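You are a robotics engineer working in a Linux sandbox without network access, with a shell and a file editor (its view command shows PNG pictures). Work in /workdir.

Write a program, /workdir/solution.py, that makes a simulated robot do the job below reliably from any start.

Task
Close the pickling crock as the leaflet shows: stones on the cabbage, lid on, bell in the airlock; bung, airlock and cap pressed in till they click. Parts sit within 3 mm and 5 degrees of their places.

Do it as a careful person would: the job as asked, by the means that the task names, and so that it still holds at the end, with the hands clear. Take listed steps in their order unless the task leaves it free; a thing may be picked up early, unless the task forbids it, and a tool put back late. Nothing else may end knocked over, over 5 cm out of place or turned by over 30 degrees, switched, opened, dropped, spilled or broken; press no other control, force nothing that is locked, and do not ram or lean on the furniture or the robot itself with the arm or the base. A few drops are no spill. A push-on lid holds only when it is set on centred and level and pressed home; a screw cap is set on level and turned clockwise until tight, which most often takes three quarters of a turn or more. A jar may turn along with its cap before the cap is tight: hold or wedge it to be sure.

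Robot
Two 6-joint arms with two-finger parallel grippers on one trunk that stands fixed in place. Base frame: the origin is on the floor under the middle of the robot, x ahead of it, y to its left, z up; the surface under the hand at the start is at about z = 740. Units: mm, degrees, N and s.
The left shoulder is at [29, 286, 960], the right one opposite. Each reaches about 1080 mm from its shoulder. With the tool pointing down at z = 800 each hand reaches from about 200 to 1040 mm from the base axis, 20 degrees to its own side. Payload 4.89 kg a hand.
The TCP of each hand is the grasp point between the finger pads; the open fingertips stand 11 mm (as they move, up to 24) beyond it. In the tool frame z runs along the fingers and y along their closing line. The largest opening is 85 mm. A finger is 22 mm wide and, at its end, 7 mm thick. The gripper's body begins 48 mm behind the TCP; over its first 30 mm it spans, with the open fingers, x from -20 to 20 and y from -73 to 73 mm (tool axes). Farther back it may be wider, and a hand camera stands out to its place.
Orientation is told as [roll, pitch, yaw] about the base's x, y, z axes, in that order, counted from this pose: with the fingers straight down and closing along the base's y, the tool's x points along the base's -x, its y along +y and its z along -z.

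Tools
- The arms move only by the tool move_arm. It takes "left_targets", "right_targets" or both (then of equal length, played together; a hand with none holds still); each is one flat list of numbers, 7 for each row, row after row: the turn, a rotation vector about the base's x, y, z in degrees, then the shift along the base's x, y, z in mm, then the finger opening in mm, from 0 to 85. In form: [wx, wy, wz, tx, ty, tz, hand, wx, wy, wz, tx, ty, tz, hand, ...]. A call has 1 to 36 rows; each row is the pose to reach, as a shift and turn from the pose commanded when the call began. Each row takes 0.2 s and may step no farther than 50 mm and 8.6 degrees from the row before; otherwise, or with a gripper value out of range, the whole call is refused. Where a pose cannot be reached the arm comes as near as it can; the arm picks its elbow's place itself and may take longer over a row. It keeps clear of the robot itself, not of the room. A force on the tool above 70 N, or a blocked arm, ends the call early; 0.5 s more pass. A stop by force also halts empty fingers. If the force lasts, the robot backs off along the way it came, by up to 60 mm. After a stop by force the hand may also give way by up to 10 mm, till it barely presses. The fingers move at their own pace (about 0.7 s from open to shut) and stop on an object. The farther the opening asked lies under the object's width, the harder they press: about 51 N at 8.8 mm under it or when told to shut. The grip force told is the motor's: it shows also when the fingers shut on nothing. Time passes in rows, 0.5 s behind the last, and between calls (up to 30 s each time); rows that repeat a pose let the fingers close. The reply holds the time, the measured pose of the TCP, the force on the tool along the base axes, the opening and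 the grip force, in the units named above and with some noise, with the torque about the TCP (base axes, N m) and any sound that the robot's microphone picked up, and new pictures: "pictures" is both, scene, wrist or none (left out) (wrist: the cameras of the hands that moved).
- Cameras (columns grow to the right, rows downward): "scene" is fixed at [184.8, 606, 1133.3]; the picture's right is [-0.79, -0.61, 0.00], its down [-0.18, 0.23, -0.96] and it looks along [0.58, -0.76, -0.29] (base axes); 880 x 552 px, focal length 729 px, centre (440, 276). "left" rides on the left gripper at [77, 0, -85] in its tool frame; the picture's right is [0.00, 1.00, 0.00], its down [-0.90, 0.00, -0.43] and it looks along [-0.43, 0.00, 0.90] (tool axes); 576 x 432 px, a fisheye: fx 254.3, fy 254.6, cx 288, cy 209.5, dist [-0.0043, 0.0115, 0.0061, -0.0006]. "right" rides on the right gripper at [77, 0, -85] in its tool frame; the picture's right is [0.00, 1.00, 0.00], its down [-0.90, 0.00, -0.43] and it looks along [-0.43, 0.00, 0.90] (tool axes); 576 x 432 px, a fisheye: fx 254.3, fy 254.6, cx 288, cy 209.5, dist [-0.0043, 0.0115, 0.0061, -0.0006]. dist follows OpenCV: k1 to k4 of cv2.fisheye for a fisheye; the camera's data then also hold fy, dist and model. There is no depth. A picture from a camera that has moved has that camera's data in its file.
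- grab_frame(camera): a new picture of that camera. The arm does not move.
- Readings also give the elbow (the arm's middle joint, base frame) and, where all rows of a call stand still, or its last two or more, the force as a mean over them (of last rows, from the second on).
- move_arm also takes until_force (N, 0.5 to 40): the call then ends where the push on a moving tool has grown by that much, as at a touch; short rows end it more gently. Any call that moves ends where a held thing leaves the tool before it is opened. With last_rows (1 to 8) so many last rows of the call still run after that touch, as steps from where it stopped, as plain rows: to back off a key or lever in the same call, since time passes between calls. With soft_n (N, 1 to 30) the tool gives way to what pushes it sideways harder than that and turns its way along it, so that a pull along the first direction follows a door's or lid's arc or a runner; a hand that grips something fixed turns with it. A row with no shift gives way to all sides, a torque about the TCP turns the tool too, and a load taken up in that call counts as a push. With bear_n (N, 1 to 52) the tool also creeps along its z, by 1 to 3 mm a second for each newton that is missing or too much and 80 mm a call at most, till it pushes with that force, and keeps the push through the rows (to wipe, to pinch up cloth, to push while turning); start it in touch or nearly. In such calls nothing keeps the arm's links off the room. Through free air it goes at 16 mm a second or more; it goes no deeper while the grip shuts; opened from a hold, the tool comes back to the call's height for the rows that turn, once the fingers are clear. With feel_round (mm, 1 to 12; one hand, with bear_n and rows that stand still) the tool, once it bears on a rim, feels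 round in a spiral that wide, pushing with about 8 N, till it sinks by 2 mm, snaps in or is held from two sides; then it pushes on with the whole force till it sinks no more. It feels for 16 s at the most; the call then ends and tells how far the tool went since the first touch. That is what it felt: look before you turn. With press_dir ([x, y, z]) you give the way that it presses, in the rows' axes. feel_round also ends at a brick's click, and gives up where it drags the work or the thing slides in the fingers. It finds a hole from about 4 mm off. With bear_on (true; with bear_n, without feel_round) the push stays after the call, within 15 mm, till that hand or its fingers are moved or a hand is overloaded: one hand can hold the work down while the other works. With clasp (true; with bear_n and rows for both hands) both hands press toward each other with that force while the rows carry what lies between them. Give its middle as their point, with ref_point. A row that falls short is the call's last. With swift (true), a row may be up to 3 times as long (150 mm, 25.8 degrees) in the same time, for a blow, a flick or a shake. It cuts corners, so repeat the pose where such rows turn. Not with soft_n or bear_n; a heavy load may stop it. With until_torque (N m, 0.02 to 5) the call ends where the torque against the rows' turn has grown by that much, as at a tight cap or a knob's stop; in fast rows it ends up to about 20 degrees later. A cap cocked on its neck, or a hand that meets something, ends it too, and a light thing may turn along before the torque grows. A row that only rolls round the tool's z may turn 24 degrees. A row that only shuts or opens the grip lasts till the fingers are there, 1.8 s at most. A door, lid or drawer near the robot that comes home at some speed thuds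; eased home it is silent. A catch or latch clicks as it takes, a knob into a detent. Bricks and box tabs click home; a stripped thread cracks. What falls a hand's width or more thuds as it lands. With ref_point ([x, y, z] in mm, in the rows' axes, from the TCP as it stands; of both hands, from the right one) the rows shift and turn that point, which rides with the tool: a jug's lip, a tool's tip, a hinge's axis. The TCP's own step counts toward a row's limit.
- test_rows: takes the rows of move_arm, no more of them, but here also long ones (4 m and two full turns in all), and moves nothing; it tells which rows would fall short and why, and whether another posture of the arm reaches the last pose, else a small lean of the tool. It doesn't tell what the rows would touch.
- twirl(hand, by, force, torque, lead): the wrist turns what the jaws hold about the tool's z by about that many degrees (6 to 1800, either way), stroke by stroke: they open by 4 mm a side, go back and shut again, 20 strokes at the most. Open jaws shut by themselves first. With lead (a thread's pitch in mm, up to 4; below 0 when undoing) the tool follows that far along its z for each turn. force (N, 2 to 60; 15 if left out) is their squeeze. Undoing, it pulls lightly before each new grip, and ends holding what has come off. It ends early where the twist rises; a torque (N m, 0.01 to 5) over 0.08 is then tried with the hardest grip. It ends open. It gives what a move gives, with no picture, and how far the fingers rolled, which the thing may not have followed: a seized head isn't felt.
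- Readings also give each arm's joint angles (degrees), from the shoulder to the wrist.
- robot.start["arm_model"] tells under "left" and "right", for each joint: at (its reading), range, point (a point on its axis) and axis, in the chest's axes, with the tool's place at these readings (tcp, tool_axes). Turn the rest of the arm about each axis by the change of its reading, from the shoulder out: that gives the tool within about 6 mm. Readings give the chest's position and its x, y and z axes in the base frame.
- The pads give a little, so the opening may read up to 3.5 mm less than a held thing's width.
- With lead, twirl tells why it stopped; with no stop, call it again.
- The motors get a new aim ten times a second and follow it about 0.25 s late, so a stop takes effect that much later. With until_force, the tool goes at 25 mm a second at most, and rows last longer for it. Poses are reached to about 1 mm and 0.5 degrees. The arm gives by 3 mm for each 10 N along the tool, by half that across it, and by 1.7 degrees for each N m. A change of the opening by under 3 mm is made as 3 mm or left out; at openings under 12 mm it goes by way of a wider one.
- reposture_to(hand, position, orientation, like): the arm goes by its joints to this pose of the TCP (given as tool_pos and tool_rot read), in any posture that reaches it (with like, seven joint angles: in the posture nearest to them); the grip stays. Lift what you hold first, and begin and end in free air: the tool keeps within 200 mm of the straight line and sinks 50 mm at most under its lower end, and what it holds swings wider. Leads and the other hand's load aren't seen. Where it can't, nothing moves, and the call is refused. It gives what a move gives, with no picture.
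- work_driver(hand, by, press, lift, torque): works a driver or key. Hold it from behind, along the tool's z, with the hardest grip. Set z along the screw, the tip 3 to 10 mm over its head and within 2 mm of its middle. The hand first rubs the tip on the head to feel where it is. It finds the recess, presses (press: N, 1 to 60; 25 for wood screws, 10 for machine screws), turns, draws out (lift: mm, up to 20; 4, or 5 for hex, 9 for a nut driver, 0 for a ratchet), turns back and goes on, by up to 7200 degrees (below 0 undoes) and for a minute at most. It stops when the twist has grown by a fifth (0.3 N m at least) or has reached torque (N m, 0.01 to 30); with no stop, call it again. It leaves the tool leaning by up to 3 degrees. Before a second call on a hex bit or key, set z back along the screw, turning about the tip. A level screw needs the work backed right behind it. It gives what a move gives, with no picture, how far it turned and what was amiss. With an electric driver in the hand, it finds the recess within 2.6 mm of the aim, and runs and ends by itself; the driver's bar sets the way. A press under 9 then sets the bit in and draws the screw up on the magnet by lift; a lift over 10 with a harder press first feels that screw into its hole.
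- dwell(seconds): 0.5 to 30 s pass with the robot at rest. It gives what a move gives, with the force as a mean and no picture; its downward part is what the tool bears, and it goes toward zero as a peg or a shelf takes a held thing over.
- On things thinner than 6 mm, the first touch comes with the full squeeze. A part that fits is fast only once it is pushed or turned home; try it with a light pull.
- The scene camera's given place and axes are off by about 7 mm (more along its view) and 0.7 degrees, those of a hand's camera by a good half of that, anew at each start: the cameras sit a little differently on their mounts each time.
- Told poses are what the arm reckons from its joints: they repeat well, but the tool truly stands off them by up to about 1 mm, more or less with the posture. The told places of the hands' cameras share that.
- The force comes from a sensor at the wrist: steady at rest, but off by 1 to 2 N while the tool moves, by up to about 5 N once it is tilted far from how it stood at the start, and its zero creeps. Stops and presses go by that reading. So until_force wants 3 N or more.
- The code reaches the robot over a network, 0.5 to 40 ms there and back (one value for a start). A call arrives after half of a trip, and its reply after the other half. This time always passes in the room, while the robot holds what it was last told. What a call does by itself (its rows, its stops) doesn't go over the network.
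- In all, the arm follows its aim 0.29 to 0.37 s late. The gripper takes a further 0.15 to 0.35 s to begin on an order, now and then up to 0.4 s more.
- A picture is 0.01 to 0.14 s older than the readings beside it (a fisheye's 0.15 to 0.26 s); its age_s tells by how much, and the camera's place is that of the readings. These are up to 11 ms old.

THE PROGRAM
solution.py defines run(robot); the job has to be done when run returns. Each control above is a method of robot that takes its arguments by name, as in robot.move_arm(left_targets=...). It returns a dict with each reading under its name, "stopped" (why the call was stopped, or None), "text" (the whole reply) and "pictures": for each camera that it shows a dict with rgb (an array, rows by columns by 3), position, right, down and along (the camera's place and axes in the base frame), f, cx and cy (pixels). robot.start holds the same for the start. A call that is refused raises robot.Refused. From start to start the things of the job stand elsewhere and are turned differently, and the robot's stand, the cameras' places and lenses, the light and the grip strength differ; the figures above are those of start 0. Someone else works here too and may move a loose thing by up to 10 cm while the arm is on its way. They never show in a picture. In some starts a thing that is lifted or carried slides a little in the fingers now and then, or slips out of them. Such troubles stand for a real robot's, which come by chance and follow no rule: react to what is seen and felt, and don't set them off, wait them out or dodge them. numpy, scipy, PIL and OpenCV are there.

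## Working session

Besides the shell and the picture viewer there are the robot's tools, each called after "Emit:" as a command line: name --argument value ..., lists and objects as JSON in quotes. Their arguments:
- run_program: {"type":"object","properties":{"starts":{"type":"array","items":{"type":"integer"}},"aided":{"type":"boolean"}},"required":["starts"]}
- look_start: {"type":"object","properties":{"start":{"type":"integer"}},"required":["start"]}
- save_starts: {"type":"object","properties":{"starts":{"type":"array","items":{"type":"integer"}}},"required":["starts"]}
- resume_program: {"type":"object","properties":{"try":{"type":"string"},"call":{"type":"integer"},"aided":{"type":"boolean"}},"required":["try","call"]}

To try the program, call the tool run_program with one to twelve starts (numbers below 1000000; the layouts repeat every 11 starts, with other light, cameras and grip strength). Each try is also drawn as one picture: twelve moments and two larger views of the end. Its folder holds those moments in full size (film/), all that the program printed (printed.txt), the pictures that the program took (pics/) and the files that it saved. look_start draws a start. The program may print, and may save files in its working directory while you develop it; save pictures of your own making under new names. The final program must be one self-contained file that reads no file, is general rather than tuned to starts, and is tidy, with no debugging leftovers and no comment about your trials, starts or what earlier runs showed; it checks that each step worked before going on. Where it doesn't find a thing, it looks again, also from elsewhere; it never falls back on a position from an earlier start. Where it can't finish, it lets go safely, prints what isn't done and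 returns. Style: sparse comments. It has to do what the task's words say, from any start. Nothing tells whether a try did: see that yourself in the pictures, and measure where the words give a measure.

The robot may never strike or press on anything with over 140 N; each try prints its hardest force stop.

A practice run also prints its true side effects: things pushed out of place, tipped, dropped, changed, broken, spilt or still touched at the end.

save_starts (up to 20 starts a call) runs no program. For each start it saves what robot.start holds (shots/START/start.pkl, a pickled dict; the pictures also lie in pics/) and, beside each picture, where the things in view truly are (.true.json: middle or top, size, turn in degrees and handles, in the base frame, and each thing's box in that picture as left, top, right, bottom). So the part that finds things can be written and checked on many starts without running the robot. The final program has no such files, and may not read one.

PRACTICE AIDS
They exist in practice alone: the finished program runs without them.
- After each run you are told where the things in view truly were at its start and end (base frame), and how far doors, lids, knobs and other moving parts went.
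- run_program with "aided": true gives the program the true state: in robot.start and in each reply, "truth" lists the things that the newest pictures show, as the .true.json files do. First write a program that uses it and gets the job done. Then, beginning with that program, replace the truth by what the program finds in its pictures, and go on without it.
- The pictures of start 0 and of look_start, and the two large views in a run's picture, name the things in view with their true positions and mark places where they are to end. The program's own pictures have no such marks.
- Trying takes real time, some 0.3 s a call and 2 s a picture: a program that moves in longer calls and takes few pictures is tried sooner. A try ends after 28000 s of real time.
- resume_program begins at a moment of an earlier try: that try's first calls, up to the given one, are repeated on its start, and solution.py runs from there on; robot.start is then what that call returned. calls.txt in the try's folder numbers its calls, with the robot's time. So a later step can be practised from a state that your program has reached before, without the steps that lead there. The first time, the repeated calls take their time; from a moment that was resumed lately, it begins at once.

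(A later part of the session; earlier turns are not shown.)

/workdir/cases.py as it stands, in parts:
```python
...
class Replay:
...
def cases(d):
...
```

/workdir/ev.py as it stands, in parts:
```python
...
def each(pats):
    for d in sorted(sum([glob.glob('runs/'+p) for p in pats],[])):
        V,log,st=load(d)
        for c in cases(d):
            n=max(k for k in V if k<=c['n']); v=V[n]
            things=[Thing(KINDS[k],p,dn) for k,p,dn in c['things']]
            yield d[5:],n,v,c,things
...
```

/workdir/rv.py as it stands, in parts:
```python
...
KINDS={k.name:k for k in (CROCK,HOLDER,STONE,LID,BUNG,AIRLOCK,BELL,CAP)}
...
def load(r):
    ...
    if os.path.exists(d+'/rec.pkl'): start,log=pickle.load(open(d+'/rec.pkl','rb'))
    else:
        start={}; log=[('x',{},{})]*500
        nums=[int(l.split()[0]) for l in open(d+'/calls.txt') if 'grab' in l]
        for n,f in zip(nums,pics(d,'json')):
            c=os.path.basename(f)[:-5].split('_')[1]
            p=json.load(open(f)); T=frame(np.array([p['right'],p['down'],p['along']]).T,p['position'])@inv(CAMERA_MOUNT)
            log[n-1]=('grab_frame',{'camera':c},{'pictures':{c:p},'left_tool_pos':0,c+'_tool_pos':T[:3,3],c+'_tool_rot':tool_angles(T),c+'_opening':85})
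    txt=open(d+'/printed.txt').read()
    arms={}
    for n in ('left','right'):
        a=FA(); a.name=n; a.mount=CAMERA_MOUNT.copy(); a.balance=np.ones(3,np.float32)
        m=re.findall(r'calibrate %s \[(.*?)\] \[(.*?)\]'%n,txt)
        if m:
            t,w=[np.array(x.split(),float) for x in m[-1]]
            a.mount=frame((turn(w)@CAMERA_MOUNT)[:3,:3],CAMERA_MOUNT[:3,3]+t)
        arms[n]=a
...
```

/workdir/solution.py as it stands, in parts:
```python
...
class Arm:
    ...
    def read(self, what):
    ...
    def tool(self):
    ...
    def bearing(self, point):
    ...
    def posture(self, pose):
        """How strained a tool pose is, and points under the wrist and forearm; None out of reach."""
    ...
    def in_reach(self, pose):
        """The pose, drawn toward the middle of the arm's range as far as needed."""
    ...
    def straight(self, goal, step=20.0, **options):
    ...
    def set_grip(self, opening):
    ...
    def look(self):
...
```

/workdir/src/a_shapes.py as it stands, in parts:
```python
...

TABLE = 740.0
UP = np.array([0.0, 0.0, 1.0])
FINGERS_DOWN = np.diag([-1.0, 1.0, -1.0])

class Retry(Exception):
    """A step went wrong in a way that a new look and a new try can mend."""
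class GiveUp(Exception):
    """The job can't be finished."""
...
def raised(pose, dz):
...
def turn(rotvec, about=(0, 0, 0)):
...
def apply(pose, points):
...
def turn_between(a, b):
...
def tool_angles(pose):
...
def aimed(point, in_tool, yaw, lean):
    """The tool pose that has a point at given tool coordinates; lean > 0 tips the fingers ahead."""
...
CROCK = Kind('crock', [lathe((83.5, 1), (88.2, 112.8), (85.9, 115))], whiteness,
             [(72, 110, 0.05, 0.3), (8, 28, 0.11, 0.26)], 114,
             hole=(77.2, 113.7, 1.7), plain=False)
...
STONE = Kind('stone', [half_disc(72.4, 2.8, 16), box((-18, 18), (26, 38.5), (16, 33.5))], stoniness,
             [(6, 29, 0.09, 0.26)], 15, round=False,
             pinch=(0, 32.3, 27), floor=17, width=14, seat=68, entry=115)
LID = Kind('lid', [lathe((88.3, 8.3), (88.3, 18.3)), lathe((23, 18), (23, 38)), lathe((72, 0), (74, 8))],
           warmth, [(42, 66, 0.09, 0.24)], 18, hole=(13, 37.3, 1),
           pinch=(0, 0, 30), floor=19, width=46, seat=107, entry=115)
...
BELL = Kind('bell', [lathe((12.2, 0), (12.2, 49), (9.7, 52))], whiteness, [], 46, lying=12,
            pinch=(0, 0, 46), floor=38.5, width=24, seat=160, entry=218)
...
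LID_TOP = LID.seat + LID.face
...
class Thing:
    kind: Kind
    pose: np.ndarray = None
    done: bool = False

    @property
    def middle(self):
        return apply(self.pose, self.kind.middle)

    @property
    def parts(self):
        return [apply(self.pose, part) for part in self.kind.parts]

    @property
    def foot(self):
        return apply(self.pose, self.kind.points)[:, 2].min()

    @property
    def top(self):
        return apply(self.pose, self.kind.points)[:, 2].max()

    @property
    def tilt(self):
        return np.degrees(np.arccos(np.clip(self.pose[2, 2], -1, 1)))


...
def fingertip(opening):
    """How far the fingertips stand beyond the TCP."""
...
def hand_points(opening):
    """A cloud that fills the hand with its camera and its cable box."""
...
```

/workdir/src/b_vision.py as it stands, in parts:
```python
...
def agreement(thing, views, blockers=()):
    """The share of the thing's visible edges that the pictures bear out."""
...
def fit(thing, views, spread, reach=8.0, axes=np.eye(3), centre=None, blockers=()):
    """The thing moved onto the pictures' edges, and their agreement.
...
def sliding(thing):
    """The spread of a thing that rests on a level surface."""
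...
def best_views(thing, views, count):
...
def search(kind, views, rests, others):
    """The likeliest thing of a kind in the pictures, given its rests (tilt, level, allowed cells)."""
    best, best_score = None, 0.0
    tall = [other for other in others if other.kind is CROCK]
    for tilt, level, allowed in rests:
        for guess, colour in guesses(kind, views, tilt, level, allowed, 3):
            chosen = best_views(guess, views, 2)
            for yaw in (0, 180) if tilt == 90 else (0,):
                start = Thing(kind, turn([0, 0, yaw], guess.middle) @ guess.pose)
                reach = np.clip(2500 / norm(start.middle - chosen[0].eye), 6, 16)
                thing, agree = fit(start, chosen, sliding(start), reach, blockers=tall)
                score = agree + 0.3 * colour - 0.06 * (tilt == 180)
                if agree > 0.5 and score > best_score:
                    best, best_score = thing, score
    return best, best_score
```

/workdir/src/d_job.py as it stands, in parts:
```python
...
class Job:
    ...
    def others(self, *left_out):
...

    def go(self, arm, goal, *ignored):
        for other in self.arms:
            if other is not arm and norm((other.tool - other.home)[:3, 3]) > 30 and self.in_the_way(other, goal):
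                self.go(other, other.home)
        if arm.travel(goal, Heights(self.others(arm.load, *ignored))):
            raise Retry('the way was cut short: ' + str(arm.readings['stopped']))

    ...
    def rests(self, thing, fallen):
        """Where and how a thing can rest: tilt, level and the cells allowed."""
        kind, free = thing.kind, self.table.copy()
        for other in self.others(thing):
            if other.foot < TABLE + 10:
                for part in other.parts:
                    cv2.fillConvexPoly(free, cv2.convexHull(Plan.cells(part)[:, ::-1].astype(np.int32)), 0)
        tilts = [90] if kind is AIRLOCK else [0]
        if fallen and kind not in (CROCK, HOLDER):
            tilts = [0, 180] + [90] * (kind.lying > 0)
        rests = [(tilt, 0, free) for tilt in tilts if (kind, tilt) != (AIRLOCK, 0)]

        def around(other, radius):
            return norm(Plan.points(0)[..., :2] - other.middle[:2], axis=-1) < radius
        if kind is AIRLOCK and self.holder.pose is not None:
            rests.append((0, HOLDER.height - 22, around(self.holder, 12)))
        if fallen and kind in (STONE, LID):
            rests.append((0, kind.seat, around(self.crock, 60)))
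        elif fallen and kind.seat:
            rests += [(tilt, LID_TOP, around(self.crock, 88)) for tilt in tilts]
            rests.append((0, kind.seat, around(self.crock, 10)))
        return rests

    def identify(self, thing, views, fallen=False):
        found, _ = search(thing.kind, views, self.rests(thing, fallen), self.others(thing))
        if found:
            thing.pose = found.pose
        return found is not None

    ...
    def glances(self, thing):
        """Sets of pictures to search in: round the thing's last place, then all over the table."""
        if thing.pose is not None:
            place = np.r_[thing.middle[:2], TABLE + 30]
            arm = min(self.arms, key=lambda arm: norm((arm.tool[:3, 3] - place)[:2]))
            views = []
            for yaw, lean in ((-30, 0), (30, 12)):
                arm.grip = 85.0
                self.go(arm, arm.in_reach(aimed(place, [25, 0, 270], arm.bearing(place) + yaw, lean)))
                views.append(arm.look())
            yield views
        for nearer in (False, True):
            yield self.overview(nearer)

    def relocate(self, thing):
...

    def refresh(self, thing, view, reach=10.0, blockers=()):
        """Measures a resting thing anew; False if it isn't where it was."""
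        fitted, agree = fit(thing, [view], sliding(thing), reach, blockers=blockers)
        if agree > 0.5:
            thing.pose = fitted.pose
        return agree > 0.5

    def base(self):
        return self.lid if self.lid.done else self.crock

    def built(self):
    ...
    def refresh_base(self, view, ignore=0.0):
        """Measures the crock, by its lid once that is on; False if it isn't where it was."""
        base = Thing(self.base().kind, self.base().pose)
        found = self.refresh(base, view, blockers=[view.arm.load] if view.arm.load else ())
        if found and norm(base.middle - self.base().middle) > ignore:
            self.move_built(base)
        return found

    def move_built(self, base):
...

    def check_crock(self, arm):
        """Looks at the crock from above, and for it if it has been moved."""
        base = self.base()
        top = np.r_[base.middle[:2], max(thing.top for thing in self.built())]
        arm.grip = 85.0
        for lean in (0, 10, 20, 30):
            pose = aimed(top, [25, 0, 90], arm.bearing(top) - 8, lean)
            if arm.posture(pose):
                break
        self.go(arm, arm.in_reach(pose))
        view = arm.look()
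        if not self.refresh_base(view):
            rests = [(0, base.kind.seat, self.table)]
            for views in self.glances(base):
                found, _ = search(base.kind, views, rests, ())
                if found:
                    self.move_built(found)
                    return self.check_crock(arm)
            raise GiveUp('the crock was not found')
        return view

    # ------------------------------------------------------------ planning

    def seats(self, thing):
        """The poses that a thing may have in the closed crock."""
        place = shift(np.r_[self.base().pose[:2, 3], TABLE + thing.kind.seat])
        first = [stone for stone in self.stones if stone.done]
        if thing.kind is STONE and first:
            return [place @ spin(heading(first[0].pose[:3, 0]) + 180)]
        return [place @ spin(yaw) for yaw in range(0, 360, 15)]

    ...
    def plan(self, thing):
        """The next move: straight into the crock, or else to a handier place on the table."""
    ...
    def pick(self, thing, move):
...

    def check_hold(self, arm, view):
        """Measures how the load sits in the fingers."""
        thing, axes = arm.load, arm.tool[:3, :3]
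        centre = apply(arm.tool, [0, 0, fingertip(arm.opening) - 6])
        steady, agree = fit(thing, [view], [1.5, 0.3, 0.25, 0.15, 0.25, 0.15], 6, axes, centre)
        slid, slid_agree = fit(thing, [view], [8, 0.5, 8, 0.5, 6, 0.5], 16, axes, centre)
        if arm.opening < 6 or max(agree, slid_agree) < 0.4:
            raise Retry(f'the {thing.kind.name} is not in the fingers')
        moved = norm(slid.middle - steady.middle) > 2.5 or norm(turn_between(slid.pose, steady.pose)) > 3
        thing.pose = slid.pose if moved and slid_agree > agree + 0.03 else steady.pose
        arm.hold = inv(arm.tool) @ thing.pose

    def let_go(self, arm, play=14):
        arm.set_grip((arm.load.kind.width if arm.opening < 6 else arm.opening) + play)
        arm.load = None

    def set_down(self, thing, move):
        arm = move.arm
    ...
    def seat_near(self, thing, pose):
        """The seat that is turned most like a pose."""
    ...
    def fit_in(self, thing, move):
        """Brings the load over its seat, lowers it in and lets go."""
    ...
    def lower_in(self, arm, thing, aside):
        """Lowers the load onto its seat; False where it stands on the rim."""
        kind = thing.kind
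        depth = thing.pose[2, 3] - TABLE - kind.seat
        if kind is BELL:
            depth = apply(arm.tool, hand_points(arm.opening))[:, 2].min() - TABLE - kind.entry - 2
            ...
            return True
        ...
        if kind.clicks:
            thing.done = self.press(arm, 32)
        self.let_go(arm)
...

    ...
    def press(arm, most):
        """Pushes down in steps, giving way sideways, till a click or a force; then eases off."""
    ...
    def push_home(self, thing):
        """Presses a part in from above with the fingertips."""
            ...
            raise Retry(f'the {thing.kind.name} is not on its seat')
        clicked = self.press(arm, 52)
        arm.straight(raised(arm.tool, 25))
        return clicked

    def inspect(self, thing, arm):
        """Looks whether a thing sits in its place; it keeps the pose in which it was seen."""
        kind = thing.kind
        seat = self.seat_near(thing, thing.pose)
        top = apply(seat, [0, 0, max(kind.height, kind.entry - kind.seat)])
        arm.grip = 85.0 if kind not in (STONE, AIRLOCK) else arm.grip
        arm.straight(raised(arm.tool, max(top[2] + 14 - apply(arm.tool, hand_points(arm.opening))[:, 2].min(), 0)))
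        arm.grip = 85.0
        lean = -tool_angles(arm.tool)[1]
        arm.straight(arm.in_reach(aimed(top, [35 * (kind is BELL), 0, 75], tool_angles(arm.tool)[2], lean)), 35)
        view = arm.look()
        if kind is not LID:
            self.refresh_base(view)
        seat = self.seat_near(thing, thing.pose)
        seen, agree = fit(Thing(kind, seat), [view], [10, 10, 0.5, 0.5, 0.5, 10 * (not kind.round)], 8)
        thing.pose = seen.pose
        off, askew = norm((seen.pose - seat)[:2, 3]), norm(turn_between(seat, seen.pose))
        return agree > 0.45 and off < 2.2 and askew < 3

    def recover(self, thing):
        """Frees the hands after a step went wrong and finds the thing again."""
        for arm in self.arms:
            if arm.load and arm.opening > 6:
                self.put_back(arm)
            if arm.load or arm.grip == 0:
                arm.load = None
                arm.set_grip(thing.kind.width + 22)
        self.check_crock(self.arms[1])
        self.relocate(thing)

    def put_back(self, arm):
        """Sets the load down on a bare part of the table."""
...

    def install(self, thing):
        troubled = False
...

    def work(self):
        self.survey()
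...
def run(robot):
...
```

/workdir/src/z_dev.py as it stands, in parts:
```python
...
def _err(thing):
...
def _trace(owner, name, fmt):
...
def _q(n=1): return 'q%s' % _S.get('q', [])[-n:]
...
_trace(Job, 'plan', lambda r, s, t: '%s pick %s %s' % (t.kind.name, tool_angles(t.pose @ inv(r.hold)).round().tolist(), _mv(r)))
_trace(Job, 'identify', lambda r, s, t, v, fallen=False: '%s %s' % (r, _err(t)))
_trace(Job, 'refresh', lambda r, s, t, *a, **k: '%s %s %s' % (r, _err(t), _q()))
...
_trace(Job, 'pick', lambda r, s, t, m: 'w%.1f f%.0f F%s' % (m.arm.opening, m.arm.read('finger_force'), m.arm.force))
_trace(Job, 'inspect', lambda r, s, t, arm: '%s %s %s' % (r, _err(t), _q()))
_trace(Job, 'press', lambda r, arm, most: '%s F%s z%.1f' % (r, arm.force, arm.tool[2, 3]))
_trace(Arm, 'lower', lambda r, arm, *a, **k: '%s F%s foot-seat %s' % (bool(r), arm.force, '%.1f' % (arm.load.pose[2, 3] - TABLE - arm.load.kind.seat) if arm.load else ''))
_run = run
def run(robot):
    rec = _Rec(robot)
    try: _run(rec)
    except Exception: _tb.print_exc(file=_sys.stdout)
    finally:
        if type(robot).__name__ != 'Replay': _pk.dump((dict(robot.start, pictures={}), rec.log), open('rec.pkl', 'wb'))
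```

```bash
cd /workdir && python3 - <<'E'
p='src/d_job.py'; s=open(p).read()
def rep(a,b,new):
    global s
    i=s.index(a); j=s.index(b,i); s=s[:i]+new+s[j:]
rep("    def refresh(self, thing, view","    def base(self):",'''    def refresh(self, thing, view, reach=10.0):
        """Measures a resting thing anew; False if it isn't where it was."""
        blockers = [view.arm.load] if view.arm.load else []
        if thing.kind is not CROCK and thing.foot < self.crock.top - 20:
            blockers.append(self.crock)
        fitted, agree = fit(thing, [view], sliding(thing), reach, blockers=blockers)
        if norm(fitted.middle - thing.middle) > 3:
            fitted, agree = fit(fitted, [view], sliding(thing), reach, blockers=blockers)
        if agree > SEEN:
            thing.pose = fitted.pose
        return agree > SEEN

''')
s=s.replace("found = self.refresh(base, view, blockers=[view.arm.load] if view.arm.load else ())","found = self.refresh(base, view)")
rep("    def check_crock(self, arm):","    # ------------------------------------------------------------ planning",'''    def view_crock(self, arm):
        """A picture of the crock from above; it is looked for if it has been moved."""
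        for _ in range(3):
            base = self.base()
            top = np.r_[base.middle[:2], max(thing.top for thing in self.built())]
            poses = [aimed(top, [25, 0, 100], arm.bearing(top) - 8, lean) for lean in (0, 10, 20, 30)]
            arm.grip = 85.0
            self.go(arm, next((pose for pose in poses if arm.posture(pose)), arm.in_reach(poses[-1])))
            view = arm.look()
            if self.refresh_base(view):
                return view
            for views in self.glances(base):
                found = search(base.kind, views, [(0, base.kind.seat, self.table)], ())
                if found:
                    self.move_built(found)
                    break
        raise GiveUp('the crock was not found')

    def seen_in_seat(self, thing, view):
        """Whether a thing shows at or near a seat; it keeps the pose in which it was seen."""
        kind, seats = thing.kind, self.seats(thing)
        spread = [3, 3, 0, 0, 0, 5 * (not kind.round)]
        blockers = [self.crock] * (kind is STONE)
        for starts in [self.seat_near(thing, thing.pose)], seats * (kind is STONE and len(seats) > 1):
            fits = [fit(Thing(kind, seat), [view], spread, 8, blockers=blockers) for seat in starts]
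            seen, agree = max(fits, key=lambda each: each[1], default=(None, 0))
            if agree > SEEN + 0.1:
                thing.pose = seen.pose
                return True
        return False

    def sits_well(self, thing):
        seat = self.seat_near(thing, thing.pose)
        limit = 1.7 if thing.kind is LID else 2.5
        return norm(thing.middle - apply(seat, thing.kind.middle)) < limit and norm(turn_between(seat, thing.pose)) < 3.5

''')
s=s.replace("first = [stone for stone in self.stones if stone.done]\n        if thing.kind is STONE and first:","first = [stone for stone in self.stones[:1] if stone.done]\n        if thing is self.stones[1] and first:")
s=s.replace("found, _ = search(thing.kind, views, self.rests(thing, fallen), self.others(thing))","found = search(thing.kind, views, self.rests(thing, fallen), self.others(thing))")
s=s.replace("        if fallen and kind in (STONE, LID):\n            rests.append((0, kind.seat, around(self.crock, 60)))\n        elif fallen and kind.seat:\n            rests += [(tilt, LID_TOP, around(self.crock, 88)) for tilt in tilts]\n            rests.append((0, kind.seat, around(self.crock, 10)))\n",
"        if fallen and thing is self.stones[0]:\n            rests.append((0, kind.seat, around(self.crock, 60)))\n        elif fallen and self.lid.done:\n            rests += [(tilt, LID_TOP, around(self.crock, 88)) for tilt in tilts]\n")
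rep("    def check_hold(self, arm, view):","    def let_go(",'''    def check_hold(self, arm, view):
        """Measures how the load sits in the fingers."""
        thing, axes = arm.load, arm.tool[:3, :3]
        if arm.opening < 6:
            raise Retry(f'the {thing.kind.name} has slipped out')
        pads = apply(arm.tool, [0, 0, fingertip(arm.opening) - 6])
        steady, agree = fit(thing, [view], [1, 0.5, 0.25, 0.15, 0.25, 0.15], 5, axes, pads)
        slides = [(0, 0)] + [(drop, pitch) for drop in (0, 6, 12) for pitch in (-30, -15, 0, 15, 30)] * int(agree < 0.6)
        starts = [Thing(thing.kind, raised(turn(axes[:, 1] * pitch, pads) @ thing.pose, -drop)) for drop, pitch in slides]
        slid, slid_agree = max((fit(start, [view], [5, 0.5, 5, 0.3, 4, 0.3], 16, axes, pads) for start in starts),
                               key=lambda each: each[1])
        if max(agree, slid_agree) < SEEN:
            raise Retry(f'the {thing.kind.name} does not show between the fingers')
        thing.pose = slid.pose if slid_agree > agree + 0.1 else steady.pose
        arm.hold = inv(arm.tool) @ thing.pose

''')
rep("    def inspect(self, thing, arm):","    def put_back(",'''    def inspect(self, thing, arm):
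        """Lifts the open hand off a thing and looks whether it sits in its place."""
        kind = thing.kind
        top = apply(self.seat_near(thing, thing.pose), [0, 0, max(kind.height, kind.entry - kind.seat)])
        arm.straight(raised(arm.tool, max(top[2] + 14 - apply(arm.tool, hand_points(arm.opening))[:, 2].min(), 0)))
        arm.grip = 85.0
        _, pitch, yaw = tool_angles(arm.tool)
        arm.straight(arm.in_reach(aimed(top, [35 * (kind is BELL), 0, 75], yaw, -pitch)), 35)
        view = arm.look()
        if kind is not LID:
            self.refresh_base(view)
        return self.seen_in_seat(thing, view) and self.sits_well(thing)

    def recover(self, thing):
        """Frees the hands after a step went wrong, and finds the crock and the thing again."""
        for arm in self.arms:
            if arm.load and arm.opening > 6:
                self.put_back(arm)
            if arm.load or arm.grip == 0:
                arm.load = None
                arm.set_grip(thing.kind.width + 22)
        view = self.view_crock(self.nearest_arm(self.crock.middle))
        if thing is self.stones[1] and not self.seen_in_seat(self.stones[0], view):
            raise GiveUp('the first stone is no longer in its place')
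        if not self.seen_in_seat(thing, view):
            self.relocate(thing)

''')
rep("    def install(self, thing):","    def work(self):",'''    def place(self, thing):
        """Brings a thing into its seat, by way of the table if need be."""
        for _ in range(4):
            move = self.plan(thing)
            if thing is self.lid and thing.foot < TABLE + 20:
                self.view_crock(move.arm)
                move = self.plan(thing)
            self.pick(thing, move)
            if move.final:
                self.fit_in(thing, move)
                if not self.inspect(thing, move.arm) and not thing.clicked:
                    raise Retry(f'the {thing.kind.name} is not in its place')
                return
            self.set_down(thing, move)
        raise Retry(f'the {thing.kind.name} could not be brought to hand')

    def install(self, thing):
        for attempt in range(10):
            try:
                if attempt:
                    self.recover(thing)
                if not self.sits_well(thing):
                    self.place(thing)
                if thing.kind.clicks and not thing.clicked:
                    self.push_home(thing)
                thing.done = True
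                return
            except Retry as trouble:
                print(f'Trying again: {trouble}.')
        raise GiveUp(f'the {thing.kind.name} could not be fitted')

''')
s=s.replace("thing.done = self.press(arm, 32)","thing.clicked = self.press(arm, 32)")
s=s.replace("""        clicked = self.press(arm, 52)
        arm.straight(raised(arm.tool, 25))
        return clicked
""","""        thing.clicked = self.press(arm, 52)
        arm.straight(raised(arm.tool, 25))
        if not thing.clicked:
            raise Retry(f'the {thing.kind.name} did not click')
""")
s=s.replace("""            arm = min(self.arms, key=lambda arm: norm((arm.tool[:3, 3] - place)[:2]))
""","""            arm = self.nearest_arm(place)
""")
s=s.replace("""    def go(self, arm, goal, *ignored):""","""    def nearest_arm(self, place):
        return min(self.arms, key=lambda arm: norm((arm.base - place)[:2]))

    def go(self, arm, goal, *ignored):""")
open(p,'w').write(s)
p='src/a_shapes.py'; s=open(p).read()
s=s.replace("    done: bool = False\n","    clicked: bool = False\n    done: bool = False\n")
s=s.replace("TABLE = 740.0\n","TABLE = 740.0\nSEEN = 0.45     # the agreement of edges from which a thing counts as seen\n")
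open(p,'w').write(s)
p='src/b_vision.py'; s=open(p).read()
s=s.replace("    return best, best_score\n","    return best\n").replace("if agree > 0.5 and score > best_score","if agree > SEEN + 0.1 and score > best_score")
open(p,'w').write(s)
p='src/z_dev.py'; s=open(p).read()
s=s.replace("_trace(Job, 'press'","_trace(Job, 'seen_in_seat', lambda r, s, t, v: '%s %s %s' % (r, _err(t), _q()))\n_trace(Job, 'press'")
s=s.replace("_trace(Job, 'inspect', lambda r, s, t, arm: '%s %s %s' % (r, _err(t), _q()))","_trace(Job, 'inspect', lambda r, s, t, arm: '%s off %s' % (r, (t.middle - apply(s.seat_near(t, t.pose), t.kind.middle)).round(1)))")
s=s.replace("_trace(Job, 'identify', lambda r, s, t, v, fallen=False: '%s %s' % (r, _err(t)))","_trace(Job, 'identify', lambda r, s, t, v, fallen=False: '%s %s q%.2f' % (r, _err(t), agreement(t, best_views(t, v, 2), [s.crock] * (t is not s.crock and s.crock.pose is not None)) if r else 0))")
s=s.replace("    try: _run(rec)\n    except Exception: _tb.print_exc(file=_sys.stdout)\n    finally:\n","    import io, contextlib\n    buf = io.StringIO()\n    try:\n        with contextlib.redirect_stdout(buf): _run(rec)\n    except Exception: _tb.print_exc(file=buf)\n    finally:\n        if type(robot).__name__ == 'Replay': print(buf.getvalue())\n        else:\n            open('log.txt', 'w').write(buf.getvalue())\n            print('\\n'.join(l for l in buf.getvalue().split('\\n') if l and (not l[:3].strip().isdigit() or '!!' in l and 'snap' not in l)))\n")
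open(p,'w').write(s)
p='rv.py'; s=open(p).read()
s=s.replace("txt=open(d+'/printed.txt').read()","txt=open(d+('/log.txt' if os.path.exists(d+'/log.txt') else '/printed.txt')).read()")
open(p,'w').write(s)
p='ev.py'; s=open(p).read(); s=s.replace("Thing(KINDS[k],p,dn)","Thing(KINDS[k],p,done=dn)"); open(p,'w').write(s)
E
./build.sh; cat > replay.py <<'E'
"""runs the present solution.py against a recorded run, as far as they agree"""
import sys, solution, cases
R=cases.Replay(sys.argv[1])
if len(sys.argv)>2: R.log=R.log[:int(sys.argv[2])]
try: solution.run(R)
except cases.Done: pass
E
python3 replay.py runs/011_start3 52 | cut -c1-150
```

```text
 14  19.9 identify True crock [875.2, -138.8, 797.0] t0.0 err [-2.8, 1.2, 0.0] T0 q0.58 
 14  19.9 identify True lid [867.6, -377.1, 759.0] t0.0 err [-5.4, -0.1, 0.0] T0 q0.79 
 14  19.9 identify True stone [828.3, 55.6, 756.7] t0.0 err [13.3, 5.6, -0.3] T0 dyaw -0.1 q0.83 
 14  19.9 identify False none q0.00 
 14  19.9 identify True holder [849.6, 255.3, 754.0] t0.0 q0.97 
diverged at 24
```

```bash
cd /workdir; ls; wc -l src/*; ls runs
```

```text
__pycache__
build.sh
cases.py
core.py
cs.py
ev.py
fit0.py
fita.py
fitc.py
fits.py
geo.py
m1.py
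pics
replay.py
runs
rv.py
shots
solution.py
src
start0
t3.py
t_plan.py
v
vis0.py
  263 src/a_shapes.py
  347 src/b_vision.py
  168 src/c_arm.py
  620 src/d_job.py
   69 src/z_dev.py
 1467 total
002_start6
003_start0
007_start0
008_start3
009_start0
010_start0
011_start1
011_start2
011_start3
011_start4
```

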